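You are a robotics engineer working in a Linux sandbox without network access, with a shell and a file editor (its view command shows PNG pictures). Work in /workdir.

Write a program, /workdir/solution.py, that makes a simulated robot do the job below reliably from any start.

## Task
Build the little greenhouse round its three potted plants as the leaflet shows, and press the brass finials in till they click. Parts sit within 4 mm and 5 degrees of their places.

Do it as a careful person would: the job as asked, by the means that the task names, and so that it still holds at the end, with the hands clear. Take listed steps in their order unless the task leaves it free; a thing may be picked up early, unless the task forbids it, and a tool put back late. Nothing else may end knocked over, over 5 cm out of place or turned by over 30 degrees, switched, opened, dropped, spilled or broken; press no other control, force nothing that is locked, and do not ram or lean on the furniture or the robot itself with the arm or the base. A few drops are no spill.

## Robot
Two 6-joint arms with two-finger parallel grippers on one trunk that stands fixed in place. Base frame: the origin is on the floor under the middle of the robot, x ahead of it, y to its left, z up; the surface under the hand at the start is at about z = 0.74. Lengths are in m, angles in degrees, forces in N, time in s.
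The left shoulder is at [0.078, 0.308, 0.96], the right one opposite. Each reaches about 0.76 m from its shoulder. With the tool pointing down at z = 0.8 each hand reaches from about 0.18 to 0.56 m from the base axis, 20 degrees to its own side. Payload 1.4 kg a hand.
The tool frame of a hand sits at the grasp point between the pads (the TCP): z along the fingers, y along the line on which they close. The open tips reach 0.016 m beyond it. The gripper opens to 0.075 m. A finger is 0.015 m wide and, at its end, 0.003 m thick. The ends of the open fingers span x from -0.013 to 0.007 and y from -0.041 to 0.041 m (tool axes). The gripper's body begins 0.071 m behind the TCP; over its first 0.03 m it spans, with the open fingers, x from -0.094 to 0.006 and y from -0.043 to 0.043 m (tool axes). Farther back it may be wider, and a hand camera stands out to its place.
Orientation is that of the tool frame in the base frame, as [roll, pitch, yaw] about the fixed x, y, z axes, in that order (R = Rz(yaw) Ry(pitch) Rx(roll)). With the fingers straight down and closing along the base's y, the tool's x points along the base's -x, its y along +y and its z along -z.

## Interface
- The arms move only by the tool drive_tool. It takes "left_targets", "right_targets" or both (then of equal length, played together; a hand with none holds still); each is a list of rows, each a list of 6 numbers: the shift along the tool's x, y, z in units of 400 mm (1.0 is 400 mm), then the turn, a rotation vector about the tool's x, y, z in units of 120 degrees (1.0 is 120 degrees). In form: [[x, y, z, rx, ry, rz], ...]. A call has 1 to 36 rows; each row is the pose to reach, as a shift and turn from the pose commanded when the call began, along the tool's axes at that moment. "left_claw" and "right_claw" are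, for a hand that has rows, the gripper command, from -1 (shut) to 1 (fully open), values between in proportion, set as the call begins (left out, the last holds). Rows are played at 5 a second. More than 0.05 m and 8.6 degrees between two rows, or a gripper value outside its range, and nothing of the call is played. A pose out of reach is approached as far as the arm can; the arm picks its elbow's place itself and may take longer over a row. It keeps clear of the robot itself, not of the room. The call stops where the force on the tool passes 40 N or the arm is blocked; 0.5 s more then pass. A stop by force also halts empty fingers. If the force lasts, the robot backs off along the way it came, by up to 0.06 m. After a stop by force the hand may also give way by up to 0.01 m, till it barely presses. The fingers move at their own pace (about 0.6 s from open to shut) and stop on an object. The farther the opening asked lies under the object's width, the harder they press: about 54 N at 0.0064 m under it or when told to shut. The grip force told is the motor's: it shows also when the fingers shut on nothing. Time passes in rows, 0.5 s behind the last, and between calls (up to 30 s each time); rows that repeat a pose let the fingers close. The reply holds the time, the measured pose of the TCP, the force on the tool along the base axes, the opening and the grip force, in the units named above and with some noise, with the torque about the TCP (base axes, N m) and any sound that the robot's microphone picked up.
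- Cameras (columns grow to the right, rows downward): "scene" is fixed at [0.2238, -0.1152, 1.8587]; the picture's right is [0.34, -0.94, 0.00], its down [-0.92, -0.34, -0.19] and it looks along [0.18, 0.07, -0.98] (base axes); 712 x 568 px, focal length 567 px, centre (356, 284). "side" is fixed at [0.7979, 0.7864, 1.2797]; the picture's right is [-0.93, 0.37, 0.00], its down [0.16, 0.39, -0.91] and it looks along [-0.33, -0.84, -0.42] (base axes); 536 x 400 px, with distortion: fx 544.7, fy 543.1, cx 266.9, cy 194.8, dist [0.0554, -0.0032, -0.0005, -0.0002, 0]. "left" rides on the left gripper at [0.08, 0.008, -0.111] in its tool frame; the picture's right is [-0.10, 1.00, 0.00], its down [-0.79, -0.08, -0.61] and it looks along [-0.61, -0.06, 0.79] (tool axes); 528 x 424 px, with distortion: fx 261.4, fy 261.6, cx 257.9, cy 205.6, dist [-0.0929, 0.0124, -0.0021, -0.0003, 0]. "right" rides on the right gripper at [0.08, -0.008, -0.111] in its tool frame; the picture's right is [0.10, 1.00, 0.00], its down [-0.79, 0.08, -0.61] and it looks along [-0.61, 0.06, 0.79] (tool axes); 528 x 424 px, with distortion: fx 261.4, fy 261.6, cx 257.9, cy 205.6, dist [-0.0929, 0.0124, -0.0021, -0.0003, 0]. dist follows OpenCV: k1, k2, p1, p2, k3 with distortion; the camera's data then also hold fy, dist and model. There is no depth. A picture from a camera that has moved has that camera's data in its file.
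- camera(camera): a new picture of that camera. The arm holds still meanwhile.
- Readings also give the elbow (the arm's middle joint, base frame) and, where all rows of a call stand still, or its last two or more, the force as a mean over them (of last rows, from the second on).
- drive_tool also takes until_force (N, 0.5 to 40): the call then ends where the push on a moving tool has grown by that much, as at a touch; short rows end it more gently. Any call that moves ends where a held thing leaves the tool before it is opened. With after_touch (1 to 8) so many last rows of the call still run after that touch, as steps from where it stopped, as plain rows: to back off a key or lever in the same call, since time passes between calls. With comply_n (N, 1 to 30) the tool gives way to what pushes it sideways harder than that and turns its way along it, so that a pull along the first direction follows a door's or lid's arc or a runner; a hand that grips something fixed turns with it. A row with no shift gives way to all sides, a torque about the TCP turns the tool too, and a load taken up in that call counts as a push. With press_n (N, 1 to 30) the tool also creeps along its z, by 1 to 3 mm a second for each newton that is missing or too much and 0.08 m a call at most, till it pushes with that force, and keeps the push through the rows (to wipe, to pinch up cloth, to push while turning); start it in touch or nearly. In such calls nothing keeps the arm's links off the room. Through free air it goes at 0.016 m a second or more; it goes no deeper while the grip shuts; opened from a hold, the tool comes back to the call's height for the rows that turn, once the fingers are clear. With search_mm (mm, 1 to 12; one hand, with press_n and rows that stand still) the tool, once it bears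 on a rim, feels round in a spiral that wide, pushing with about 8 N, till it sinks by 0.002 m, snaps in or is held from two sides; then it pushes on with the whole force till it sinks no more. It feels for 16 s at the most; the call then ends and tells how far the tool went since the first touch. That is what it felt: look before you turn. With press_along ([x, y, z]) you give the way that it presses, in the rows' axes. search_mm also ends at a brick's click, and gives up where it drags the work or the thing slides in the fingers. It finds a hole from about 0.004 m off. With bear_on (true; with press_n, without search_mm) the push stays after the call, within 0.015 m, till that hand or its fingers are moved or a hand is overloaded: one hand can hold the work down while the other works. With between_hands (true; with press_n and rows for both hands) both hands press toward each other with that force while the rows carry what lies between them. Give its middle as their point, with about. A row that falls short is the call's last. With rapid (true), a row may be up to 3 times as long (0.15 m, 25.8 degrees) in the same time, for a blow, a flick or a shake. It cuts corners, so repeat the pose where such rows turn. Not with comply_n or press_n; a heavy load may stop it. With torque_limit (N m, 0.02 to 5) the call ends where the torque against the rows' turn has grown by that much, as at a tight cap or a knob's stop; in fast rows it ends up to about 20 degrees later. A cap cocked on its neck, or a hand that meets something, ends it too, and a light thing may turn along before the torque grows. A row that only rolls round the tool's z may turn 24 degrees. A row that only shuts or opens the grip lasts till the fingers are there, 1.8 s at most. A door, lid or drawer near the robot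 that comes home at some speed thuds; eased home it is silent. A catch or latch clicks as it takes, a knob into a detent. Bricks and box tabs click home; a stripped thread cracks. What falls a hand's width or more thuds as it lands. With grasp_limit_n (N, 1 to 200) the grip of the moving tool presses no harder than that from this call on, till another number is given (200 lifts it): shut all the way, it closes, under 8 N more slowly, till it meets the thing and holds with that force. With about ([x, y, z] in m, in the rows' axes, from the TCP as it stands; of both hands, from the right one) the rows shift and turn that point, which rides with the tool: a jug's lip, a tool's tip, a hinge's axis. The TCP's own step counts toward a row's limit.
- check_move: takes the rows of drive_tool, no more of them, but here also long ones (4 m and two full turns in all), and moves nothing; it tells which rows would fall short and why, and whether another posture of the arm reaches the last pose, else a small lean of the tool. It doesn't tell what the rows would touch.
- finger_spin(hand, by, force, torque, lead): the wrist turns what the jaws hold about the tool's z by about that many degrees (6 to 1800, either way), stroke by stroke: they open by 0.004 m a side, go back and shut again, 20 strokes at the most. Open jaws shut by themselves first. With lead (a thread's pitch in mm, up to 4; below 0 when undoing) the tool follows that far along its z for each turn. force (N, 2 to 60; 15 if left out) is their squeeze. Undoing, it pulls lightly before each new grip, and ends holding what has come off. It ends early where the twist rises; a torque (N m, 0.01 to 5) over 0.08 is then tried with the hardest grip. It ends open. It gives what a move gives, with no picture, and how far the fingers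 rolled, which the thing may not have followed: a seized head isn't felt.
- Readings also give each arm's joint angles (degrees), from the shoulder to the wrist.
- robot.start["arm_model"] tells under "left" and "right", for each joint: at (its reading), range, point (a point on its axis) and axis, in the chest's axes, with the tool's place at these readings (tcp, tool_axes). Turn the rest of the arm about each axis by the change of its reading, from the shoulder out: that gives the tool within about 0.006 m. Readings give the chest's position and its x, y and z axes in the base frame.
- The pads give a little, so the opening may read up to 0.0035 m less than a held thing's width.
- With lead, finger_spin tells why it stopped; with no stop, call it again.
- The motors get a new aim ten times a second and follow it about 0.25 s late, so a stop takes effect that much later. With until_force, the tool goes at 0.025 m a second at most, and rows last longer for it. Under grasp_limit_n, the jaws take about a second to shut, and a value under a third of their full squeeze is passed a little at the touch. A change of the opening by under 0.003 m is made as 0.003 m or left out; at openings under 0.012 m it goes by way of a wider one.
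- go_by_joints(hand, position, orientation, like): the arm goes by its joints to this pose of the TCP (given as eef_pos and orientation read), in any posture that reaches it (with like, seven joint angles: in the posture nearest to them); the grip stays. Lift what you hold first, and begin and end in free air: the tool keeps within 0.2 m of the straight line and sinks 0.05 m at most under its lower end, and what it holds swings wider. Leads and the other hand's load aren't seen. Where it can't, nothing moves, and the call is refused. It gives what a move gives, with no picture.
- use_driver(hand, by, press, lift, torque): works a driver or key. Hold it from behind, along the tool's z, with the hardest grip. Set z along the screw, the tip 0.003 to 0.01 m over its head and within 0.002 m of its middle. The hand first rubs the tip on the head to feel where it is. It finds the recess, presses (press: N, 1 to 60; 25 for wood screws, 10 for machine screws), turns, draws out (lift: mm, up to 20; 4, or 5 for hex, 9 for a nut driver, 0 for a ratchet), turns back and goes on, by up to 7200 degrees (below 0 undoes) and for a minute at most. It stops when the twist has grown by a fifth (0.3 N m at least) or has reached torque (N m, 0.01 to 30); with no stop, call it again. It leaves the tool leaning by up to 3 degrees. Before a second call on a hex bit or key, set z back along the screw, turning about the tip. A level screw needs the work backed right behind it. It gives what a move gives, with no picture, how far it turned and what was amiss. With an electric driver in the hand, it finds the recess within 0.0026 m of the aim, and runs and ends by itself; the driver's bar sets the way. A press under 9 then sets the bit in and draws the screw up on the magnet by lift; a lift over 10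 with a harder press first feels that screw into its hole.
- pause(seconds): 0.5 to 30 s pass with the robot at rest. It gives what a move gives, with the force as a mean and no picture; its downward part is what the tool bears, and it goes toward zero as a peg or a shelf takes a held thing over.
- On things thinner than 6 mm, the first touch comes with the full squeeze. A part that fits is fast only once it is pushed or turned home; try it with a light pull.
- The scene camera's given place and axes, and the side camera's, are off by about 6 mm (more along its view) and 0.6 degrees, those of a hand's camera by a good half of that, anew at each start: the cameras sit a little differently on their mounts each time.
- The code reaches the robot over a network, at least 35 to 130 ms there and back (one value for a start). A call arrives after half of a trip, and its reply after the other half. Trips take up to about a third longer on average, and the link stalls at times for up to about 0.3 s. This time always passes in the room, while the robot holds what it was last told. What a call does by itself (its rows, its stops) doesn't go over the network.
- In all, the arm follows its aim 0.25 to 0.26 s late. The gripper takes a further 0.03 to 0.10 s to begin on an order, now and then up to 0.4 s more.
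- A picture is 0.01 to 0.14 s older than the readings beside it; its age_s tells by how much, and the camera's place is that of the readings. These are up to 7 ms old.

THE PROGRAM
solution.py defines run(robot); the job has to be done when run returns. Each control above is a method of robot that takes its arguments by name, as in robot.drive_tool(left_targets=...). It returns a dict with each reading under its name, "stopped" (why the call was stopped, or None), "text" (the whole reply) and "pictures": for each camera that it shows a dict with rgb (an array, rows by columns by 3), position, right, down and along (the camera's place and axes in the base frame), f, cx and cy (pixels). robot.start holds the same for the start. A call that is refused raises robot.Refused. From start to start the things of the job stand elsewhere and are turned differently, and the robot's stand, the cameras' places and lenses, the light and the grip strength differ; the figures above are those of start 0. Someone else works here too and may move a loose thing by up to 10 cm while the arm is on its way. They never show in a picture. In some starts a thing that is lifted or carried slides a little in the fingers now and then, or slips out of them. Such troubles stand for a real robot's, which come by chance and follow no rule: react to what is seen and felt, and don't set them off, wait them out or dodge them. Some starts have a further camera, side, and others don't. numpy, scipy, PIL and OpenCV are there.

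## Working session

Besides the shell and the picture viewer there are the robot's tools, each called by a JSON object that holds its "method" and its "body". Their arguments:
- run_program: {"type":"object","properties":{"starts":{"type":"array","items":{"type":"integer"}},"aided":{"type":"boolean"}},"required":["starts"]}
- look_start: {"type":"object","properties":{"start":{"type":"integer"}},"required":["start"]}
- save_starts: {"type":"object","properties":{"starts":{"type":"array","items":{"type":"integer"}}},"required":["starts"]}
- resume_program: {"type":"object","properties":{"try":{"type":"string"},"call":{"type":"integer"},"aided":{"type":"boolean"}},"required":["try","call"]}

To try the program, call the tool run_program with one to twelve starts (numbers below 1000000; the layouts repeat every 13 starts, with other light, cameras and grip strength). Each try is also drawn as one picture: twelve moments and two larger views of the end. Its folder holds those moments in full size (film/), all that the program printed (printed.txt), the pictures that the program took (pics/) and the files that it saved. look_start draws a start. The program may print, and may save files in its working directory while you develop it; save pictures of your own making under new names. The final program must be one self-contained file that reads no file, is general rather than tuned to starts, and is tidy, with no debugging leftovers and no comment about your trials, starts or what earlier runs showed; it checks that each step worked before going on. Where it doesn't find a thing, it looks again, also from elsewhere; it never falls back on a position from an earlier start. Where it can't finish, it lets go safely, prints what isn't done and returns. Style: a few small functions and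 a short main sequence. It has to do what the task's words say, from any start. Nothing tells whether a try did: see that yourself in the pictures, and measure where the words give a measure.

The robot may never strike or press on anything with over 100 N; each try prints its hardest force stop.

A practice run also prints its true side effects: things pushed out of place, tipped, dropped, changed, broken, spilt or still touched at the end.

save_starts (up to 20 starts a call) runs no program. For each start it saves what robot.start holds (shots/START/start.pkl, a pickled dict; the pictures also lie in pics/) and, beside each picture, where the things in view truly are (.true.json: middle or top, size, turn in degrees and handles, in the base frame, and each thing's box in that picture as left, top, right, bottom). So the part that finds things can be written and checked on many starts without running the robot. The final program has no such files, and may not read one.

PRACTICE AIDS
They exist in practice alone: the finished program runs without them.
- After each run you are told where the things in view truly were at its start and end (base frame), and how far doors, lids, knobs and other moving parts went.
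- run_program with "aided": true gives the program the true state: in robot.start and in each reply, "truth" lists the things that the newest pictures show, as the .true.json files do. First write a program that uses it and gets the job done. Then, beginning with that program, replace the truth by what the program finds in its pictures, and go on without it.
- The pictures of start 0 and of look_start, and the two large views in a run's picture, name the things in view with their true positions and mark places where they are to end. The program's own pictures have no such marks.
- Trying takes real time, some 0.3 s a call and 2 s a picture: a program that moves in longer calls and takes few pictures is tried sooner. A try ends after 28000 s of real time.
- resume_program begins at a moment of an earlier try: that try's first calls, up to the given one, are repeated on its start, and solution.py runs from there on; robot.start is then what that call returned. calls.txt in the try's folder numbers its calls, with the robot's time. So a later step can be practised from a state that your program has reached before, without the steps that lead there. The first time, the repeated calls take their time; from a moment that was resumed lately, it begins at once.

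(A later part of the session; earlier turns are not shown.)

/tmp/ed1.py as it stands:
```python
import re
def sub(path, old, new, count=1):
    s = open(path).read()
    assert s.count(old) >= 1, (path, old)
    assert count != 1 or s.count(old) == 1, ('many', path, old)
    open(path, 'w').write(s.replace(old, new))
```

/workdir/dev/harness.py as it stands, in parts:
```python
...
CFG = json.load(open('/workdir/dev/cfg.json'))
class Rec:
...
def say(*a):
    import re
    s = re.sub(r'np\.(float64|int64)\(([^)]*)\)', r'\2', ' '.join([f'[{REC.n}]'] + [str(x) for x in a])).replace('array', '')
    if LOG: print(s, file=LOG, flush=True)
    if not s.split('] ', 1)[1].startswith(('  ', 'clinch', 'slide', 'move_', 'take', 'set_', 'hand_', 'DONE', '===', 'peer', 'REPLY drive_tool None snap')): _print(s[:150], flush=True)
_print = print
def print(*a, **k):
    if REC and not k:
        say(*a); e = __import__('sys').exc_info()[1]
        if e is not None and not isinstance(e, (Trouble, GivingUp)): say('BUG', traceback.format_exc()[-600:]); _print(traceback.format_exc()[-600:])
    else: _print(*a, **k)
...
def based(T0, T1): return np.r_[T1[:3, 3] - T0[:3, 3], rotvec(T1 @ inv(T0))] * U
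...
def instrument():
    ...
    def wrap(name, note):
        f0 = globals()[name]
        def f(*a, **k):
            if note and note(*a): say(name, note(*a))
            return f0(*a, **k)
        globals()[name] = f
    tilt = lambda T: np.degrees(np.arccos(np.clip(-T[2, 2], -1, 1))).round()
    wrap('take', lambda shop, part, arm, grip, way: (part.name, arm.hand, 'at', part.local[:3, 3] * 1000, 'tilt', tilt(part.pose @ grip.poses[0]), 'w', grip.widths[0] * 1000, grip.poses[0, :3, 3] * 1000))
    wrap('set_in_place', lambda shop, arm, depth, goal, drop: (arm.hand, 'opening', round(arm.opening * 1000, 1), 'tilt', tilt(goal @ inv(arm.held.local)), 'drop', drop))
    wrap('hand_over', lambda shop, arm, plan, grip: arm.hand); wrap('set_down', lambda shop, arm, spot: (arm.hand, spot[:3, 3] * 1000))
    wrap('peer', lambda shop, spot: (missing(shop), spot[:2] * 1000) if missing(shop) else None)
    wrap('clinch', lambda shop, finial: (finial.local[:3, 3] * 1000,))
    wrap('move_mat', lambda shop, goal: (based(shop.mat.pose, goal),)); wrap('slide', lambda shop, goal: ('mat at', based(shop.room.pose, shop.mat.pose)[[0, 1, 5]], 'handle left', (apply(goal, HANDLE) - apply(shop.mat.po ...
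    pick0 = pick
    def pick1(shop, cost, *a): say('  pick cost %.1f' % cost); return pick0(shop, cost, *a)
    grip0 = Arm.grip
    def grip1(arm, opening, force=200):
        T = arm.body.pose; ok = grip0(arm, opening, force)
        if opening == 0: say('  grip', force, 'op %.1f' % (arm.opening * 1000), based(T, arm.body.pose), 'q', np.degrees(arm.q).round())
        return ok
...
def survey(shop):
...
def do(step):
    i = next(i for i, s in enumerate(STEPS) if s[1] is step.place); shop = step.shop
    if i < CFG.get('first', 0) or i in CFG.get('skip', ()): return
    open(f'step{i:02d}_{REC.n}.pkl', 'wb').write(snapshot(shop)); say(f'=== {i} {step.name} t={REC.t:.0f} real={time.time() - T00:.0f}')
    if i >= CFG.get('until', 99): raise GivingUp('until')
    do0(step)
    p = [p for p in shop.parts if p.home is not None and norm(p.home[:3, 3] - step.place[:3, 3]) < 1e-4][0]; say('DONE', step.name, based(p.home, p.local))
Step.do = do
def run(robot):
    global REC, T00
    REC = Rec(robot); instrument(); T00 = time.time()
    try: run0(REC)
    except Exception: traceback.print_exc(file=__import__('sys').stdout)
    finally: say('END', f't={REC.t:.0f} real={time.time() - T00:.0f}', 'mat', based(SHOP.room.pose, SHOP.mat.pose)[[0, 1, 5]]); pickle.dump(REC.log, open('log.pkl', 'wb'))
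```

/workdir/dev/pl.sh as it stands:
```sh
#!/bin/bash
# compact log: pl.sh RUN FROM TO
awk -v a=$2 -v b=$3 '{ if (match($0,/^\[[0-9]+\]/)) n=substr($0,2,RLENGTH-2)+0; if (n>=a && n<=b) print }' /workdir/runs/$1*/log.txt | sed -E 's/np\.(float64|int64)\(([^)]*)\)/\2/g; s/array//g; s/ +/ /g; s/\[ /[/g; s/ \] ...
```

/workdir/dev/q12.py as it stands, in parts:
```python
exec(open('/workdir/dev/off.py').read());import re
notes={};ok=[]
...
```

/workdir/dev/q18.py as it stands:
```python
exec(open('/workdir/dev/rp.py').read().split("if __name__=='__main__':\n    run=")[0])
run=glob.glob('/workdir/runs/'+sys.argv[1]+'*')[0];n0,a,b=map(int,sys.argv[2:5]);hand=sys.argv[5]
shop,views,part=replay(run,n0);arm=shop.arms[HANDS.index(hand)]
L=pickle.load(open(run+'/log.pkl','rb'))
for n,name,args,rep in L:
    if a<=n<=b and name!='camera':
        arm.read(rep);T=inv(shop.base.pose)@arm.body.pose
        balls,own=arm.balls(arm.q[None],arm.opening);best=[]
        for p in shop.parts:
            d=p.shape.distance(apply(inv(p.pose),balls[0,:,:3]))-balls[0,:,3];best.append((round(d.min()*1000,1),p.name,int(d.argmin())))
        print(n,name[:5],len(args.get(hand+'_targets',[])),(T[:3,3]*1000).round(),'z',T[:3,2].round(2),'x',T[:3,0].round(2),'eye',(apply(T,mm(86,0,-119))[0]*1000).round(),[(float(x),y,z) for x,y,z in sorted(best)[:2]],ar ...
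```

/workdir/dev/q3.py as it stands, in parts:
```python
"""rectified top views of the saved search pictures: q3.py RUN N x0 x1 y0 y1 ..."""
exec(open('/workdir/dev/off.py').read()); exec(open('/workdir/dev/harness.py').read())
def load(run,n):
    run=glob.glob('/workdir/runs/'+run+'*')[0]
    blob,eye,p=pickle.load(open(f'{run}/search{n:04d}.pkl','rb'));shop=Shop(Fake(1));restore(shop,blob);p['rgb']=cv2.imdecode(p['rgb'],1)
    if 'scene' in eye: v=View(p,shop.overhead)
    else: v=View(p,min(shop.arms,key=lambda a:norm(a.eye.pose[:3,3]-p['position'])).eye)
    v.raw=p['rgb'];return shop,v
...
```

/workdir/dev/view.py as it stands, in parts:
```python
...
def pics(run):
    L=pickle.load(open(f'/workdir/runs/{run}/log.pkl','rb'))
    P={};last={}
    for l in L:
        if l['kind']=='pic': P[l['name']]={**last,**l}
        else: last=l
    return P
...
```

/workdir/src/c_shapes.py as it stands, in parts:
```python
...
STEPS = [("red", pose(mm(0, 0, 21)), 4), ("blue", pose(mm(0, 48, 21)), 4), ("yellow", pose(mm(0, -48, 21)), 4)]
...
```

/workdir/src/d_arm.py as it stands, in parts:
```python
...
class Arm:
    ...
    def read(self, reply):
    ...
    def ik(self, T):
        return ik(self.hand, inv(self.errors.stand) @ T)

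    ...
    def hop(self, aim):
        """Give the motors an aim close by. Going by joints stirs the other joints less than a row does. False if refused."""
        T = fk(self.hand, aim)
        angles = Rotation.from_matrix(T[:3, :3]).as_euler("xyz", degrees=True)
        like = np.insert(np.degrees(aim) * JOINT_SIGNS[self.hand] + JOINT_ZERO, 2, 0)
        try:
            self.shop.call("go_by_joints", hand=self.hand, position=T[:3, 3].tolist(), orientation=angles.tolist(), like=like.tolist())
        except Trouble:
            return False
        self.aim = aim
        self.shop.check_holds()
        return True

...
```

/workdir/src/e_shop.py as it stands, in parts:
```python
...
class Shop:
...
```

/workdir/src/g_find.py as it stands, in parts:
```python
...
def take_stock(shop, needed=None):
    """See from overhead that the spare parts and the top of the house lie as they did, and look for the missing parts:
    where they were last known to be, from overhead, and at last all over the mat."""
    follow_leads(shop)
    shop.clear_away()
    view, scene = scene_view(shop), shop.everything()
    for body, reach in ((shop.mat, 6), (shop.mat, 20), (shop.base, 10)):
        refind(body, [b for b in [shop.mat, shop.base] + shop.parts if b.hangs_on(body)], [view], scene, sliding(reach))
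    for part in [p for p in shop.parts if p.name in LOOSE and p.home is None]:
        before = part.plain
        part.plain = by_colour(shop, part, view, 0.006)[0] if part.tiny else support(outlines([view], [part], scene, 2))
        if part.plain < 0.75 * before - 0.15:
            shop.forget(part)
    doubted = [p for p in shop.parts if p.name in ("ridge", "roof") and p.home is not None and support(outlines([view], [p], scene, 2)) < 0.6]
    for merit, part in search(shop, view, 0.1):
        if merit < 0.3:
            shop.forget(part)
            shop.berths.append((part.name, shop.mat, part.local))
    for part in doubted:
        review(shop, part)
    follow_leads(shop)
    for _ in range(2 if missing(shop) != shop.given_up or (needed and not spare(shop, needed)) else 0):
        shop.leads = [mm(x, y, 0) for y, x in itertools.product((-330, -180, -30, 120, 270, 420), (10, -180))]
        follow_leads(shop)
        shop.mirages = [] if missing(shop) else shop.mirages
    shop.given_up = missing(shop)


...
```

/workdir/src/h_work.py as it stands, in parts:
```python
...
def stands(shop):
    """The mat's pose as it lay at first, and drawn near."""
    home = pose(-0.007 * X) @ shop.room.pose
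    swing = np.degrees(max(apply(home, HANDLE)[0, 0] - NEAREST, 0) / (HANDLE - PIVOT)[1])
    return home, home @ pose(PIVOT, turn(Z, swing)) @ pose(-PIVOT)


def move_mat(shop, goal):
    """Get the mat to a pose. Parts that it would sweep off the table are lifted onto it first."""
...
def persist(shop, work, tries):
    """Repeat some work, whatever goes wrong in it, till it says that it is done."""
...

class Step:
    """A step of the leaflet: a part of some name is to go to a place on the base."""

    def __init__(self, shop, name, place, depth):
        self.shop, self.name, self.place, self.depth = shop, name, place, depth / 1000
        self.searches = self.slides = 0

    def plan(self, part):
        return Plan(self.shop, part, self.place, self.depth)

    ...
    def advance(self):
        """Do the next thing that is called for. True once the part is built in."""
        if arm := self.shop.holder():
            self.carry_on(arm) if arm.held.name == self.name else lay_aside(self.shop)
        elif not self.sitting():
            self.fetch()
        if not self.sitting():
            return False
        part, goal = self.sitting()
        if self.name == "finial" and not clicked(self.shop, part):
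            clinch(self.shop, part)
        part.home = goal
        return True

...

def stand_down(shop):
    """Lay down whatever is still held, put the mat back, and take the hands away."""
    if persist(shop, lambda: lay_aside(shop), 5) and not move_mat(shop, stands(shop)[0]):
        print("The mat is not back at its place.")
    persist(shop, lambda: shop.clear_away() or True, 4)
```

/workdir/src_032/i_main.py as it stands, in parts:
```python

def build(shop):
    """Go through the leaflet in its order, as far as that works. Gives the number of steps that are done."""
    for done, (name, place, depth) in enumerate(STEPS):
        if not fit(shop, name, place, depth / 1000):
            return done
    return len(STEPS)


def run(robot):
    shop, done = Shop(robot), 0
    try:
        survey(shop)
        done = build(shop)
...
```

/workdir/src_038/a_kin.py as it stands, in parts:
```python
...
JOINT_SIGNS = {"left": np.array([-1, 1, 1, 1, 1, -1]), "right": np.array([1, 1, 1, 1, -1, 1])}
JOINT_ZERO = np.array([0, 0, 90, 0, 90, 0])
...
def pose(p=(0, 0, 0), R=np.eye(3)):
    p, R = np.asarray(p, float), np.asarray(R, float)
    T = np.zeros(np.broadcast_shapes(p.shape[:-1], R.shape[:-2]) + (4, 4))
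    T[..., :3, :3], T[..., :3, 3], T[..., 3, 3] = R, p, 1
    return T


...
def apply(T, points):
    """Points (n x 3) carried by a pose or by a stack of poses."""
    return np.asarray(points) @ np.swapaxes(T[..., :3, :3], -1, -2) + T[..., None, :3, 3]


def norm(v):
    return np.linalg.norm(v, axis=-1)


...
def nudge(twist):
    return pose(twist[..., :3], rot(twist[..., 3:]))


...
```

View /tmp/a.jpg

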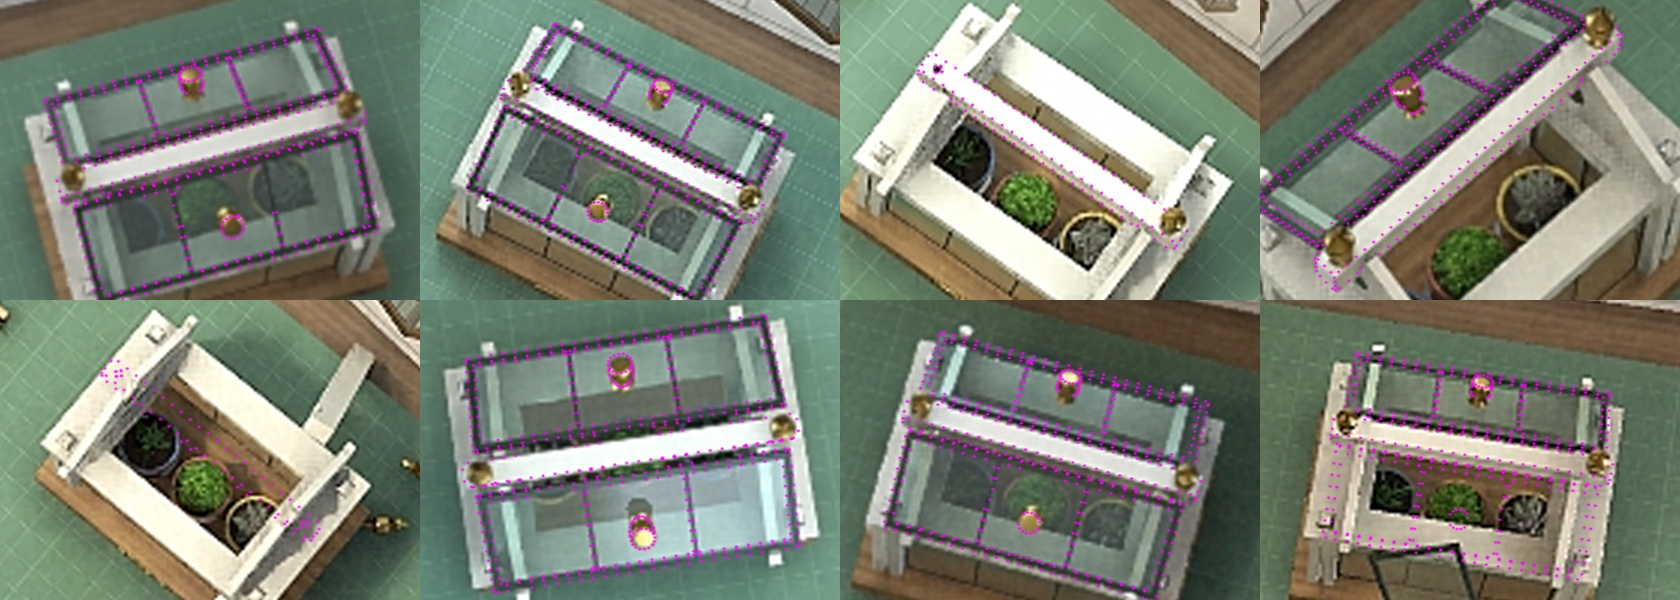

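```bash
cd /workdir; cat > /tmp/e4.py <<'EOF'
exec(open('/tmp/ed1.py').read())
C,D,E,F,G,H,I=(f'src/{n}.py' for n in 'c_shapes d_arm e_shop f_plan g_find h_work i_main'.split())
sub(G,'scene, 2)) < 0.6]','scene, 2)) < 0.45]')
sub(H,'''class Step:
''','''def open_steps(shop):
    homes = [part.home[:3, 3] for part in shop.parts if part.home is not None]
    return [step for step in STEPS if not any(norm(step[1][:3, 3] - home) < 0.001 for home in homes)]


class Step:
''')
sub(H,'''        """Do the next thing that is called for. True once the part is built in."""
''','''        """Do the next thing that is called for. True once the part is built in, or an earlier step is open again."""
        if open_steps(self.shop)[0][1] is not self.place:
            return True
''')
sub(H,'''def stand_down(shop):''','''def build(shop):
    """Take the steps in order, put the mat back, and make good what has come off meanwhile."""
    for _ in range(len(STEPS) + 5):
        if not open_steps(shop):
            move_mat(shop, stands(shop)[0])
            persist(shop, lambda: take_stock(shop) or True, 3)
        if not open_steps(shop):
            return
        Step(shop, *open_steps(shop)[0]).do()


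def stand_down(shop):''')
open(I,'w').write('''

def run(robot):
    shop = Shop(robot)
    try:
        survey(shop)
        build(shop)
    except (Trouble, GivingUp) as reason:
        print(f"Stopped: {reason}.")
    finally:
        stand_down(shop)
        left = [name for name, _, _ in open_steps(shop)]
        print(f"Not built in: {', '.join(left)}." if left else "The greenhouse is built.")
''')
h='dev/harness.py'
sub(h,'''    if i < CFG.get('first', 0) or i in CFG.get('skip', ()): return
''','')
sub(h,'''    p = [p for p in shop.parts if p.home is not None and norm(p.home[:3, 3] - step.place[:3, 3]) < 1e-4][0]; say('DONE', step.name, based(p.home, p.local))
''','''    for p in [p for p in shop.parts if p.home is not None and norm(p.home[:3, 3] - step.place[:3, 3]) < 1e-4]: say('DONE', step.name, based(p.home, p.local))
open0 = open_steps
def open_steps(shop): return [s for s in open0(shop) if not any(STEPS[i] is s for i in CFG.get('skip', ()))]
''')
sub(h,'''    wrap('clinch',''','''    wrap('inspect', lambda shop, p: ('  ', apply(p.local, p.shape.middle)[0] * 1000)); wrap('review', lambda shop, p: p.name)
    wrap('clinch',''')
sub(h,"'clinch', 'slide',","'clinch', 'inspect', 'slide',")
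EOF
python /tmp/e4.py; sh dev/pl.sh 038_start38 1885 1910 | grep -v -E 'blur' | cut -c1-150; for r in 038_start38:1255:1297 038_start41:815:845; do IFS=: read a b c <<< $r; echo $r;  sh dev/pl.sh $a $b $c | grep -v blur | cut -c1-130; done
```

```text
[1885] look r [0.5 0.1 0.4] l [0.1 -0.1 0] roof 0.78 [0.1 0 0.1 0 -0.1 0.1]
[1886] settle True 1 [-0.4 0.1 -0.7] [0.4 -0.6 -0.1] n 0.6 bend 51
[1887] dip 12.8 [-0.4 0 -12.5] F [-5. -2.6 -0.2]
[1887] sink True 0 [[-0.5, -0.1, -1.0], [0.3, 0.1, 0.6]] F [-5. -2.6 -0.2]
[1890] sink True 3 [[0.3, 0.2, -0.9], [0.5, 0.0, -1.2]] F [-0.5 -0.1 2.4]
[1893] look r [-0.1 0.4 0.4] l [-0.1 -0.1 0.1] roof 0.79 [0 0.1 0.5 -0.1 -0.6 0.1]
[1896] sink True 3 [[-0.3, -0.5, -0.8], [-0.3, -0.6, -1.1]] F [0.3 0.6 4.7]
[1899] look r [0 0.2 -0.2] l [-0.1 -0.1 -0.1] roof 0.69 [0 0 0 -0.1 0 0]
[1903] look r [-0.2 0.2 -0.1] l [0 -0.1 0.1] roof 0.69 [-1.1 0.2 -0.6 -0.1 -0.5 0]
[1903] DONE roof [-0.5 -0.2 0.4 -0.1 0 0.3]
[1903] === 18 roof t=3097 real=2265
[1908] stock ro 0.96
[1908] pick cost 0.6
[1908] take ('roof', 'right', 'at', ([-74.9, -230.1, 0.6]), 'tilt', 15.0, 'w', 12.0, ([2.6, 0 , 23.7]))
038_start38:1255:1297
[1259] settle False 14 [-1.1 -1.5 1.1] [-0.7 -0.6 -0.3] n 2.8 bend 47
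[1261] look l [0.2 0.3 0.1] r [-0.1 0.2 0.2] wide 0.77 [0 0.1 -0.1 0.1 0 0]
[1275] settle False 14 [-1. -1.6 0.9] [-0.8 -0.6 -0.3] n 2.9 bend 47
[1277] look l [0.1 0.4 0] r [-0.1 0.1 0.1] wide 0.76 [0 0.2 -0.1 0.1 0 0]
[1278] dip 12.1 [-0.5 -1.1 -7.7] F [-1.6 0 0.6]
[1279] dip 6.6 [-0.3 -1. -5.8] F [-3.6 2.4 -1.4]
[1279] sink True 0 [[1.6, 0.6, 3.6], [1.1, 0.6, 1.1]] F [-3.6 2.4 -1.4]
[1289] settle True 10 [-0.1 0 -1.7] [-0.2 -0.7 0.4] n 0.8 bend 50
[1290] dip 14.1 [-0.4 -0.7 -11.9] F [-1.7 0.2 0.1]
[1290] sink True 0 [[1.6, 0.9, -1.0], [-0.0, 0.6, -2.4]] F [-1.7 0.2 0.1]
[1291] grip 15 op 2.7 [-0.3 -0.6 -1. -0.1 0.2 -0.1] q [-22. 40 -26. 43. -43. 43.]
[1292] sink False 1 [[3.2, 7.5, -37.8], [1.6, 7.2, -37.0]] F [5.2 -1.5 1.6]
[1295] look l [0.4 0.8 -0.4] r [0 0.1 -0.5] wide 0.77 [0.4 0.5 -0.2 0.3 -0.2 -0.2]
[1297] grip 200 op 2.2 [0.1 0.1 0.1 0 0 0] q [-23. 38. -28. 45. -41. 43.]
[1297] A setback: the wide does not go in.
[1297] set_in_place ('left', 'opening', 2.2, 'tilt', 53.0, 'drop', 0.0)
038_start41:815:845
[821] settle False 14 [-3.2 -3.3 2.7] [-1.5 0.8 -0.3] n 6.7 bend 39
[823] look l [0.4 0.5 0.1] r [0 0 0.1] wide 0.78 [0 0.1 0 0.1 0 0.1]
[837] settle False 14 [-2.8 -3.1 2.5] [-1.4 0.5 -0.6] n 6.2 bend 39
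[839] look l [0.2 0.6 0.1] r [0 -0.1 0.2] wide 0.78 [0 0.1 0 0.1 0 0]
[840] dip 11.1 [2.1 -1.2 -6.] F [-3.5 3.9 0.6]
[843] look l [0.3 -0.1 0.9] r [-0.4 0.7 -0.1] wide 0.77 [0 -0.1 -0.3 0 0 0]
[845] grip 200 op 2.2 [-0.1 0.1 0 0 0 0] q [-34. 47. -44. 50 -35. 36.]
[845] A setback: the wide does not go in.
[845] set_in_place ('left', 'opening', 2.2, 'tilt', 53.0, 'drop', 0.0)
```

```bash
cd /workdir; sh dev/pl.sh 038_start41 735 815 | cut -c1-150; python - <<'EOF'
import pickle,numpy as np
np.set_printoptions(precision=2,suppress=True,linewidth=200)
L=pickle.load(open('/workdir/runs/038_start41/log.pkl','rb'))
for n,name,k,r in L:
    if 808<=n<=812: print(n,name,np.array(k.get('left_targets'))[-1]*[400,400,400,120,120,120],r['left_joint angles'],r['left_force'],r['stopped'],'|',r['text'][:200].replace('\n',' ') if n==810 else '')
EOF
```

```text
[737] settle False 14 [-1.8 -0.8 -1.5] [0.1 -0.5 -0.6] n 2.9 bend 40
[739] look l [0.1 0.2 -0.3] r [0.1 -0.2 0] wide 0.76 [0.1 0 0 0.1 -0.1 0.1]
[753] settle False 14 [-2. -1. -1.3] [0 -0.2 -0.5] n 3.2 bend 40
[755] look l [0.2 0.4 0.3] r [0 0.1 0.1] wide 0.76 [0.1 0.1 0 0 0 0]
[769] settle False 14 [-2. -1.3 -1.7] [-0.1 -0.2 -0.6] n 3.5 bend 40
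[771] look l [0.1 0.3 0.2] r [0 -0.2 0] wide 0.75 [0 0.1 0 0.1 0 0]
[772] dip 14.5 [2.1 -1.4 -8.6] F [-2.2 4.2 0.7]
[775] look l [0.4 -0.2 0.6] r [-0.4 0.6 0] wide 0.77 [-0.1 -0.2 -0.5 0 0.1 0]
[789] settle False 14 [-3.2 -3. 2.9] [-1.5 0.6 -0.7] n 6.7 bend 39
[791] look l [-0.2 0.6 -0.9] r [0.4 -0.6 0] wide 0.79 [0.1 0.2 0.2 0 0 0]
[805] settle False 14 [-3.2 -3.1 2.5] [-1.5 0.8 -0.4] n 6.5 bend 39
[807] look l [0.6 0.5 -0.2] r [0.2 -0.6 0.4] wide 0.80 [-0.1 0.1 0 0.1 0 -0.1]
808 drive_tool [-0.3  -0.5   0.13  0.16 -0.12 -0.  ] [34.2, 44.4, 0.0, 52.4, 43.1, 54.8, -38.2] [3.6, 0.7, -1.2] None | 
809 drive_tool [ 0.1  -0.04 -0.01 -0.    0.02 -0.02] [34.2, 44.4, 0.0, 52.4, 43.1, 54.8, -38.2] [2.6, 1.0, -0.8] None | 
810 drive_tool [ 0.01  0.02 -0.   -0.    0.    0.  ] [34.2, 44.4, 0.0, 52.4, 43.1, 54.8, -38.2] [1.4, 0.8, -1.0] None | time: 1155.2 left_eef_pos: [0.4931, -0.0835, 0.9838] left_orientation: [175.4, 51.1, 92.2] left_force: [1.4, 0.8, -1.0] left_mean force: [2.08, 1.08, -0.91] left_torque: [0.09, -0.07, 0.22] left_openi
811 drive_tool [ 0.01  0.01 -0.   -0.    0.    0.  ] [34.2, 44.4, 0.0, 52.4, 43.1, 54.8, -38.2] [1.8, 0.7, -1.4] None | 
812 drive_tool [ 0.05 -0.01 -0.01 -0.    0.01 -0.01] [34.2, 44.4, 0.0, 52.4, 43.1, 54.8, -38.2] [2.0, 1.3, -0.5] None | 
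```

```bash
cd /workdir; python - <<'EOF'
import pickle,numpy as np,glob
np.set_printoptions(precision=1,suppress=True,linewidth=200)
for run,a,b in (('038_start41',640,870),('038_start38',1120,1320),('038_start23',620,830)):
  print(run)
  for f in sorted(glob.glob(f'/workdir/runs/{run}/look*.pkl'))[::2]:
    n=int(f[-8:-4])
    if a<=n<=b:
        d=pickle.loads(pickle.load(open(f,'rb'))[0]);m,c,e,lag,rd,aim,op=d['arms'][0]
        print(n,'lag+',np.degrees(lag[0]),'lag-',np.degrees(lag[1]),'aim-rd',np.degrees(aim-rd),'q',np.degrees(rd).round())
EOF
sh dev/pl.sh 038_start41 655 736 | grep -v blur | cut -c1-130
```

```text
038_start41
660 lag+ [0.2 1.8 0.1 2.9 0.9 1.2] lag- [2.  1.9 1.7 2.8 3.5 0.7] aim-rd [ 0.1 -0.  -0.9  0.  -3.9  0.3] q [-33.  45. -38.  44. -37.  38.]
688 lag+ [0.1 1.8 0.2 3.3 0.9 1.2] lag- [2.  1.9 1.7 2.5 3.3 0.7] aim-rd [-0.1  0.  -0.8  0.5 -3.1  0.3] q [-34.  45. -35.  41. -37.  38.]
723 lag+ [0.2 1.9 0.1 3.3 0.9 1.3] lag- [2.  3.  1.7 3.  3.5 0.7] aim-rd [ 0.1 -0.5 -0.8  0.1 -3.9  0.3] q [-34.  44. -37.  42. -37.  37.]
755 lag+ [0.1 1.9 0.1 3.3 0.9 1. ] lag- [2.  3.  1.7 3.  3.5 0.5] aim-rd [-0.9 -0.5 -0.8  0.2 -4.   0.2] q [-34.  44. -36.  42. -37.  37.]
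775 lag+ [0.1 1.9 0.1 3.3 0.9 1. ] lag- [2.  3.  1.7 3.  3.5 0.5] aim-rd [-0.8  1.7 -2.2  2.9 -1.8  0.3] q [-34.  45. -39.  44. -36.  37.]
807 lag+ [0.1 1.9 0.1 3.3 0.9 1.1] lag- [1.9 2.9 1.7 3.5 3.5 0.5] aim-rd [-0.9 -0.5 -0.9 -0.  -4.5  0.3] q [-34.  44. -38.  43. -35.  38.]
839 lag+ [0.1 1.9 0.1 3.3 0.9 1.1] lag- [2.  2.9 1.7 3.5 3.5 0.5] aim-rd [-1.  -0.5 -0.8 -0.1 -4.5  0.3] q [-34.  44. -38.  43. -35.  38.]
855 lag+ [0.4 1.6 0.1 3.  0.9 0.9] lag- [1.6 2.5 1.4 3.1 3.2 0.6] aim-rd [-0.8  0.1 -0.6 -1.8 -3.6  0. ] q [-35.  46. -45.  50. -33.  38.]
038_start38
1141 lag+ [0.6 1.2 0.7 2.1 0.5 1.1] lag- [1.7 3.2 2.  3.1 3.5 0.9] aim-rd [-1.6 -0.9 -0.6 -0.5 -3.9  0. ] q [-22.  36. -25.  46. -41.  46.]
1161 lag+ [0.6 1.2 0.7 2.1 0.5 1.1] lag- [1.7 3.2 2.  3.5 3.5 1. ] aim-rd [-0.5 -1.  -0.6 -4.2 -4.8  0.1] q [-22.  38. -28.  49. -41.  45.]
1193 lag+ [0.6 1.2 0.7 2.1 0.5 1.2] lag- [1.6 3.1 2.  3.5 3.5 1. ] aim-rd [-0.4 -0.9 -0.6 -0.7 -4.9  0.1] q [-23.  37. -28.  48. -40.  45.]
1213 lag+ [0.5 1.4 0.7 2.1 0.5 1.2] lag- [1.6 3.1 2.  3.5 3.5 1. ] aim-rd [-0.1  0.6 -2.2  0.9 -2.1  0.3] q [-23.  40. -32.  53. -40.  46.]
1245 lag+ [0.4 1.4 0.4 2.3 0.5 1.2] lag- [1.5 3.3 2.  3.  3.5 1. ] aim-rd [-0.5 -1.  -0.8 -0.4 -3.9  0.1] q [-22.  38. -30.  48. -42.  45.]
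1277 lag+ [0.4 1.4 0.4 2.3 0.5 1.2] lag- [1.5 3.3 2.  3.  3.5 1. ] aim-rd [-0.5 -0.9 -0.8 -0.4 -4.   0.1] q [-22.  38. -30.  48. -42.  45.]
1306 lag+ [0.6 1.6 0.4 1.3 0.6 0.9] lag- [1.5 2.9 1.9 1.6 2.8 1. ] aim-rd [ 0.1  0.1 -0.2  0.1  0.   0.1] q [-22.  38. -35.  54. -45.  45.]
1314 lag+ [0.6 1.6 0.4 1.3 0.5 0.9] lag- [1.5 2.6 1.9 1.8 2.5 0.9] aim-rd [-0.3 -0.4 -0.8 -1.7 -0.9  0.1] q [-20.  31. -10.  25. -51.  39.]
038_start23
620 lag+ [1.2 1.5 0.6 1.1 1.1 0.5] lag- [2.1 2.6 2.  3.5 3.2 0.7] aim-rd [-0.2 -0.4 -0.8 -4.  -1.  -0. ] q [-20.  36. -31.  57. -38.  53.]
652 lag+ [1.2 1.5 0.6 1.1 2.1 0.5] lag- [1.1 2.6 2.  3.5 2.5 0.8] aim-rd [ 0.9 -0.5 -0.7 -3.9 -2.  -0.1] q [-19.  36. -32.  57. -38.  53.]
672 lag+ [0.9 1.4 0.6 1.1 1.7 0.3] lag- [0.7 2.3 2.  3.5 2.1 0.9] aim-rd [ 0.1  0.6 -1.  -0.4 -0.3 -0.3] q [-20.  38. -34.  60. -38.  52.]
704 lag+ [1.4 1.4 0.8 1.1 2.2 0.3] lag- [0.6 2.9 2.  3.5 2.1 1. ] aim-rd [ 0.4 -0.6 -0.6 -4.   0.1 -0.3] q [-19.  35. -29.  55. -38.  52.]
736 lag+ [1.3 1.4 0.8 1.1 2.2 0.3] lag- [0.4 2.9 2.  3.5 2.1 1. ] aim-rd [ 0.3 -0.6 -0.6 -3.7  0.1 -0.3] q [-19.  35. -29.  55. -38.  53.]
757 lag+ [1.3 1.4 1.1 1.1 1.9 0.3] lag- [0.2 2.8 2.  3.5 3.3 1. ] aim-rd [ 0.3 -0.6 -0.5 -4.  -0.7 -0.3] q [-19.  34. -28.  54. -39.  52.]
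789 lag+ [1.3 1.4 1.1 1.1 1.9 0.3] lag- [0.3 2.8 2.  3.5 3.3 1. ] aim-rd [ 0.3 -0.6 -0.5 -4.1 -0.7 -0.3] q [-19.  34. -28.  54. -39.  52.]
809 lag+ [1.3 1.4 1.1 1.1 1.9 0.3] lag- [0.3 2.8 2.  3.5 3.3 1. ] aim-rd [ 0.4  1.2 -1.4  0.3 -0.8 -0.2] q [-19.  37. -34.  60. -39.  52.]
[658] settle False 14 [-0.5 -0.9 1.7] [-0.5 -0.7 -0.3] n 1.6 bend 39
[660] look l [0.1 0.7 0.1] r [-0.1 0.4 0.3] wide 0.77 [-0.1 0.1 0 0 0 -0.1]
[674] settle False 14 [-1.2 -0.9 2.1] [-0.7 -0.3 -0.1] n 2.4 bend 39
[676] look l [0.2 0.1 -0.1] r [0 -0.3 -0.3] wide 0.77 [0 0 0 0 0 0]
[677] dip 10.4 [0.8 -0.4 -6.4] F [-3. 4.2 1.1]
[678] dip 6.3 [0.1 -0.1 0.1] F [-1.5 2.9 1.6]
[679] dip 9.3 [0.8 -0.5 -3.] F [-3. 3.6 1.4]
[679] sink True 0 [[-3.8, -1.0, 0.6], [-3.4, -1.0, -1.3]] F [-3. 3.6 1.4]
[686] settle True 7 [-0.1 -0.1 -1.1] [-0.5 -0.8 0.1] n 0.7 bend 41
[688] look l [0.8 0.5 0.8] r [0.1 0.2 -0.1] wide 0.77 [-0.1 0 0 0 0 0]
[700] settle True 12 [-0.4 0 -1.2] [-0.7 -0.7 -0.3] n 0.9 bend 41
[701] dip 13.9 [1.1 -0.7 -7.1] F [-2.7 3.7 1.5]
[702] dip 9.1 [0.8 -0.6 -1.7] F [-5.4 5.3 0.1]
[703] dip 10.4 [0.3 -0.2 0] F [-4.4 4.5 1.9]
[704] dip 14.4 [0.5 -0.3 -0.5] F [-3.3 5.3 2.2]
[707] look l [0.6 0.9 -0.2] r [0 -0.1 0] wide 0.76 [0 -0.2 -0.3 -0.1 0 -0.1]
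[721] settle False 14 [-1.4 -0.3 -0.7] [0.1 -0.6 -0.3] n 2.0 bend 40
[723] look l [0.5 1. 0.2] r [0.1 -0.6 0.2] wide 0.78 [0 0.2 0 0.1 0 -0.1]
```

```bash
cd /workdir; cat > dev/q26.py <<'EOF'
exec(open('/workdir/dev/off.py').read())
np.set_printoptions(precision=1,suppress=True,linewidth=200)
run,hand,a,b=sys.argv[1],sys.argv[2],int(sys.argv[3]),int(sys.argv[4])
L=pickle.load(open(f'/workdir/runs/{run}/log.pkl','rb'));T=None
for n,name,k,r in L:
    q=np.radians(np.delete(r[hand+"_joint angles"],2)-JOINT_ZERO)*JOINT_SIGNS[hand]
    if name=='go_by_joints' and k['hand']==hand: T=pose(np.array(k['position']),Rotation.from_euler('xyz',k['orientation'],degrees=True).as_matrix())
    elif hand+'_targets' in k and T is not None: T=T@nudge(np.array(k[hand+'_targets'][-1])*np.repeat([0.4,np.radians(120)],3))
    else: continue
    if a<=n<=b:
        extra=[l for l in r['text'].split('\n') if ':' not in l[:26]]
        print(n,name[:2],len(k.get(hand+'_targets',[])),'q',np.degrees(q),'aim-q',np.degrees(ik(hand,T)-q),'tq',np.array(r[hand+'_torque'])*10,*extra)
EOF
python dev/q26.py 038_start41 left 610 650; sh dev/pl.sh 038_start41 600 645 | cut -c1-130
```

```text
610 dr 3 q [-33.8  47.  -42.6  47.4 -36.2  37.6] aim-q [-0.9  1.7 -2.2  2.4 -1.7  0.2] tq [0.  0.  2.3] left joints allow a turn about the tool's z of: [80.0, -160.0]
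613 dr 3 q [-33.8  45.3 -38.7  43.7 -36.5  38.1] aim-q [-1.  -1.7 -0.7 -1.7 -4.   1. ] tq [2.1 0.9 2. ] left joints allow a turn about the tool's z of: [80.0, -160.0]
614 dr 2 q [-33.8  44.9 -38.2  44.  -36.5  38.3] aim-q [-1.  -1.8 -1.4  3.  -3.9 -0.1] tq [ 0.6 -0.8  2.6] left joints allow a turn about the tool's z of: [80.0, -160.0]
615 dr 2 q [-33.8  45.  -38.2  43.9 -36.5  37.9] aim-q [-1.  -0.  -0.9  0.1 -3.9 -0.6] tq [ 1.1 -0.7  1.8] left joints allow a turn about the tool's z of: [80.0, -160.0]
616 dr 2 q [-33.5  45.  -38.2  44.  -36.9  37.9] aim-q [ 0.   0.  -0.9 -0.1 -4.   0.2] tq [ 1.6 -0.4  1.7] left joints allow a turn about the tool's z of: [80.0, -160.0]
617 dr 2 q [-33.6  45.  -38.1  43.9 -36.9  37.9] aim-q [-1.   0.  -1.   0.  -3.8  0.2] tq [ 1.3 -0.2  1.5] left joints allow a turn about the tool's z of: [80.0, -160.0]
618 dr 2 q [-33.6  45.  -38.2  43.9 -36.9  37.9] aim-q [-1.  -0.  -0.9  0.  -3.8  0.2] tq [ 0.9 -0.4  1.7] left joints allow a turn about the tool's z of: [80.0, -160.0]
619 dr 2 q [-33.6  45.  -38.1  43.9 -36.9  37.9] aim-q [-1.   0.  -1.   0.  -3.8  0.2] tq [ 1.3 -0.4  1.6] left joints allow a turn about the tool's z of: [80.0, -160.0]
620 dr 2 q [-33.6  45.  -38.1  43.9 -36.9  37.9] aim-q [-1.   0.  -1.  -0.  -3.8  0.2] tq [ 0.9 -0.1  1.9] left joints allow a turn about the tool's z of: [80.0, -160.0]
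621 dr 2 q [-33.6  45.  -38.1  43.8 -36.9  37.9] aim-q [-1.   0.  -1.   0.1 -3.8  0.2] tq [ 0.5 -0.2  1.9] left joints allow a turn about the tool's z of: [80.0, -160.0]
622 dr 2 q [-33.6  45.  -38.1  43.8 -36.9  37.8] aim-q [-1.   0.  -0.9  0.1 -3.8  0.3] tq [ 1.  -0.2  1.6] left joints allow a turn about the tool's z of: [80.0, -160.0]
623 dr 2 q [-33.6  45.  -38.1  43.8 -36.9  38. ] aim-q [-1.   0.  -0.9  0.1 -3.8  1. ] tq [0.9 0.2 1.9] left joints allow a turn about the tool's z of: [80.0, -160.0]
624 dr 2 q [-33.6  45.  -38.1  43.8 -36.9  37.9] aim-q [-1.   0.  -0.9  0.1 -3.8  0.3] tq [ 1.4 -0.5  2.5] left joints allow a turn about the tool's z of: [80.0, -160.0]
625 dr 2 q [-34.   44.7 -38.   43.8 -36.   37.9] aim-q [-1.9 -1.8 -1.   0.1 -2.1  0.2] tq [ 0.2 -0.5  1. ] left joints allow a turn about the tool's z of: [80.0, -160.0]
626 dr 2 q [-34.   44.8 -38.1  43.8 -36.   37.9] aim-q [-0.9 -0.1 -0.9  0.  -4.   0.2] tq [ 1.4 -0.3  2. ] left joints allow a turn about the tool's z of: [80.0, -160.0]
629 dr 2 q [-33.5  44.9 -38.2  43.9 -37.1  38.3] aim-q [-0.  -0.1 -0.8 -0.  -3.6  1. ] tq [ 1.4 -0.3  1.8] left joints allow a turn about the tool's z of: [80.0, -160.0]
630 dr 2 q [-34.   44.8 -38.1  43.7 -36.3  38.2] aim-q [-1.8  0.  -0.9  0.2 -2.   0.2] tq [-0.3  0.4  1.3] left joints allow a turn about the tool's z of: [80.0, -160.0]
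631 dr 2 q [-33.5  44.9 -38.2  43.9 -36.9  38.2] aim-q [ 0.  -0.1 -0.8 -0.1 -4.   0.2] tq [ 1.5 -0.6  1.5] left joints allow a turn about the tool's z of: [80.0, -160.0]
632 dr 2 q [-33.6  44.8 -38.1  43.8 -37.   38.2] aim-q [-1.   0.  -0.9  0.1 -3.7  0.2] tq [ 0.8 -0.5  2. ] left joints allow a turn about the tool's z of: [80.0, -160.0]
633 dr 2 q [-33.9  44.8 -38.2  43.8 -36.4  38.3] aim-q [-1.9 -0.  -0.8  0.1 -1.8  0.1] tq [-0.1  0.   1.3] left joints allow a turn about the tool's z of: [80.0, -160.0]
634 dr 2 q [-33.9  44.9 -38.2  43.8 -36.5  38.3] aim-q [-0.8 -0.1 -0.8  0.1 -3.9  0.1] tq [ 1.6 -0.4  1.2] left joints allow a turn about the tool's z of: [80.0, -160.0]
635 dr 2 q [-33.9  44.9 -38.2  43.8 -36.5  38.3] aim-q [-0.8 -0.1 -0.8  0.1 -3.9  0.1] tq [ 1.4 -0.8  1.9] left joints allow a turn about the tool's z of: [80.0, -160.0]
636 dr 2 q [-33.8  44.9 -38.2  43.8 -36.5  38.3] aim-q [-0.9 -0.1 -0.8  0.1 -3.9  0.1] tq [ 1.2 -0.8  2.2] left joints allow a turn about the tool's z of: [80.0, -160.0]
637 dr 2 q [-33.8  44.9 -38.2  43.8 -36.5  38.3] aim-q [-0.9 -0.1 -0.8  0.1 -3.9  0.1] tq [ 1.  -0.5  2. ] left joints allow a turn about the tool's z of: [80.0, -160.0]
638 dr 2 q [-33.8  44.8 -38.1  43.7 -36.5  38.3] aim-q [-0.9  0.  -0.9  0.2 -3.9  0.1] tq [ 1.  -0.8  2. ] left joints allow a turn about the tool's z of: [80.0, -160.0]
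639 dr 2 q [-33.8  44.8 -38.1  43.7 -36.5  38.3] aim-q [-0.9 -0.  -0.9  0.1 -3.9  0.1] tq [ 1.  -0.2  1.8] left joints allow a turn about the tool's z of: [80.0, -160.0]
640 dr 2 q [-33.8  44.8 -38.1  43.7 -36.5  38.3] aim-q [-0.9 -0.  -0.9  0.1 -3.9  0.1] tq [ 0.4 -0.3  1.5] left joints allow a turn about the tool's z of: [80.0, -160.0]
641 dr 2 q [-33.8  44.8 -38.1  43.7 -36.5  38.3] aim-q [-0.9 -0.  -0.9  0.1 -3.9  0.1] tq [ 0.7 -0.6  2.1] left joints allow a turn about the tool's z of: [80.0, -160.0]
642 dr 2 q [-33.8  44.8 -38.1  43.7 -36.5  38.3] aim-q [-0.9 -0.  -0.9  0.1 -3.9  0.1] tq [ 1.2 -0.3  2.4] left joints allow a turn about the tool's z of: [80.0, -160.0]
645 dr 2 q [-33.8  44.8 -38.1  43.7 -36.5  38.3] aim-q [-0.9 -0.  -0.9  0.1 -4.   0.1] tq [ 0.9 -0.3  2.4] left joints allow a turn about the tool's z of: [80.0, -160.0]
646 dr 2 q [-33.8  44.8 -38.1  43.7 -36.5  38.3] aim-q [-0.9 -0.  -0.9  0.1 -4.   0.1] tq [ 0.7 -0.5  2. ] left joints allow a turn about the tool's z of: [80.0, -160.0]
647 dr 2 q [-33.8  44.8 -38.1  43.7 -36.5  38.3] aim-q [-0.9 -0.  -0.9  0.1 -4.   0.1] tq [ 0.9 -0.6  2.1] left joints allow a turn about the tool's z of: [80.0, -160.0]
648 dr 2 q [-33.8  44.8 -38.1  43.7 -36.5  38.3] aim-q [-0.9 -0.  -0.9  0.1 -4.   0.1] tq [ 1.  -0.1  1.8] left joints allow a turn about the tool's z of: [80.0, -160.0]
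649 dr 2 q [-33.8  44.9 -38.3  43.9 -36.5  38.2] aim-q [-0.9 -0.1 -0.7 -0.1 -3.9 -0.9] tq [ 0.8 -1.   1.9] left joints allow a turn about the tool's z of: [80.0, -160.0]
650 dr 2 q [-33.8  44.8 -38.1  43.7 -36.5  38.2] aim-q [-0.9  0.1 -0.9  0.2 -4.   0.1] tq [ 1.2 -0.2  2.1] left joints allow a turn about the tool's z of: [80.0, -160.0]
[606] settle False 14 [-1.6 -0.7 -1.2] [-0.7 -0.7 -0.4] n 2.6 bend 36
[608] look l [0.3 0.3 0] r [-0.1 0 -0.1] wide 0.74 [0 0 0 0 0 0]
[609] dip 13.8 [1.5 -0.9 -6.9] F [-1.2 3.3 1.1]
[612] look l [0.3 0.3 0.3] r [0.1 0.3 0.3] wide 0.77 [-0.1 0.1 -0.2 0 0.1 0]
[626] settle False 14 [-1.3 -1. 2.4] [-1. -0.2 -0.5] n 2.8 bend 38
[628] look l [0.1 0.4 -0.8] r [0 -0.3 -0.2] wide 0.78 [0 -0.1 0 0.1 0 0]
[642] settle False 14 [-1.1 -0.7 2.4] [-0.8 -0.1 -0.1] n 2.1 bend 38
[644] look l [0.4 0.3 0.2] r [0 -0.2 0] wide 0.78 [0 0 0 0 0 0]
```

```bash
cd /workdir; sed -i "s/'tq',np.array(r\[hand+'_torque'\])\*10,\*extra)/'est',-np.degrees(np.r_[r.get(hand+'_mean force',r[hand+'_force']),r[hand+'_torque']]@jacobian(hand,q)\/Arm.STIFFNESS))/" dev/q26.py; python dev/q26.py 038_start41 left 634 641;python dev/q26.py 038_start41 left 560 594 | awk 'NR%3==0'; python dev/rp.py 038_start41 644; python dev/q18.py 038_start41 644 640 642 left
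```

```text
634 dr 2 q [-33.9  44.9 -38.2  43.8 -36.5  38.3] aim-q [-0.8 -0.1 -0.8  0.1 -3.9  0.1] est [-0.7 -0.2 -0.2 -1.2 -2.4  0. ]
635 dr 2 q [-33.9  44.9 -38.2  43.8 -36.5  38.3] aim-q [-0.8 -0.1 -0.8  0.1 -3.9  0.1] est [-0.7 -0.5 -0.4 -1.5 -2.9  0.1]
636 dr 2 q [-33.8  44.9 -38.2  43.8 -36.5  38.3] aim-q [-0.9 -0.1 -0.8  0.1 -3.9  0.1] est [-0.9 -0.5 -0.4 -1.7 -3.3  0.2]
637 dr 2 q [-33.8  44.9 -38.2  43.8 -36.5  38.3] aim-q [-0.9 -0.1 -0.8  0.1 -3.9  0.1] est [-0.8 -0.5 -0.4 -1.9 -2.9  0.3]
638 dr 2 q [-33.8  44.8 -38.1  43.7 -36.5  38.3] aim-q [-0.9  0.  -0.9  0.2 -3.9  0.1] est [-0.9  0.1  0.3  2.4 -3.1 -0.3]
639 dr 2 q [-33.8  44.8 -38.1  43.7 -36.5  38.3] aim-q [-0.9 -0.  -0.9  0.1 -3.9  0.1] est [-0.8  0.2  0.2  1.1 -2.4  0.1]
640 dr 2 q [-33.8  44.8 -38.1  43.7 -36.5  38.3] aim-q [-0.9 -0.  -0.9  0.1 -3.9  0.1] est [-1.  -0.1  0.1  1.5 -2.9 -0.2]
641 dr 2 q [-33.8  44.8 -38.1  43.7 -36.5  38.3] aim-q [-0.9 -0.  -0.9  0.1 -3.9  0.1] est [-1.  -0.1  0.2  1.8 -3.2 -0.2]
563 dr 2 q [-33.8  45.5 -40.1  45.2 -36.5  37.9] aim-q [-0.9 -0.1 -0.6  2.2 -4.1  0.1] est [-0.8 -0.4 -0.2  0.3 -3.1  0.1]
566 dr 2 q [-33.8  45.5 -40.1  45.2 -36.5  37.6] aim-q [-0.9 -0.  -0.7  2.3 -4.   0.1] est [-1.1  0.4  0.7  4.9 -3.5 -0.6]
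569 dr 2 q [-33.8  45.5 -40.3  45.2 -36.4  37.7] aim-q [-1.  -0.1 -0.5 -0.3 -4.  -0.8] est [-1.  -0.9 -0.9 -4.7 -3.5  0.3]
572 dr 2 q [-33.8  45.5 -40.2  45.3 -36.4  37.5] aim-q [-1.  -0.1 -0.7 -0.4 -4.  -0.7] est [-1.6 -0.6 -0.3 -0.7 -4.5 -0.3]
577 dr 2 q [-33.8  45.6 -40.2  45.3 -36.4  37.9] aim-q [-1.   1.7 -0.7 -0.3 -4.2  0.1] est [-0.9  0.9  0.6  2.1 -2.1 -0.1]
580 dr 2 q [-33.8  45.6 -40.3  45.3 -36.4  37.8] aim-q [-1.  -0.1 -0.6 -0.4 -4.2  0.2] est [-1.1 -0.4 -0.8 -5.9 -3.2  0.6]
583 dr 2 q [-33.8  45.6 -40.3  45.3 -36.4  37.8] aim-q [-1.  -0.1 -0.6 -0.3 -4.1  0.2] est [-0.9 -0.7 -0.7 -3.9 -2.9  0.3]
586 dr 2 q [-33.8  45.6 -40.4  45.3 -36.4  37.8] aim-q [-1.  -0.  -0.5 -0.3 -4.1  0.2] est [-0.8 -0.7 -0.7 -3.6 -3.1  0.3]
589 dr 2 q [-33.8  45.7 -40.3  45.3 -36.6  37.9] aim-q [-1.  -0.  -0.7  2.6 -3.9  0.1] est [-0.9  0.  -0.  -0.  -2.6  0.1]
594 dr 2 q [-33.8  45.7 -40.4  45.2 -36.6  37.9] aim-q [-1.  -0.1 -0.5 -0.3 -3.9  0.8] est [-1.1 -0.5 -0.6 -3.9 -3.2  0.8]
644 wide 0.78 [(np.float64(0.52), 232), (np.float64(0.91), 422)] [-0. -0. -0.  0.  0. -0.] 1.1s
644 wide 0.78 [(np.float64(0.52), 232), (np.float64(0.91), 422)] [-0. -0. -0.  0.  0. -0.] 1.0s
640 drive 2 [ 48.  31. 235.] z [ 0.  -0.8 -0.6] x [ 0.   0.6 -0.8] eye [ 49. 178. 239.] [(-0.3, 'wide', 43), (82.8, 'post', 96)] [ 2.2  1.6 -0.8]
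641 drive 2 [ 48.  31. 235.] z [ 0.  -0.8 -0.6] x [ 0.   0.6 -0.8] eye [ 49. 178. 239.] [(-0.3, 'wide', 43), (82.8, 'post', 96)] [ 2.   0.8 -0.1]
642 drive 2 [ 48.  31. 235.] z [ 0.  -0.8 -0.6] x [ 0.   0.6 -0.8] eye [ 49. 178. 239.] [(-0.3, 'wide', 43), (82.8, 'post', 96)] [2.9 0.5 0.3]
```

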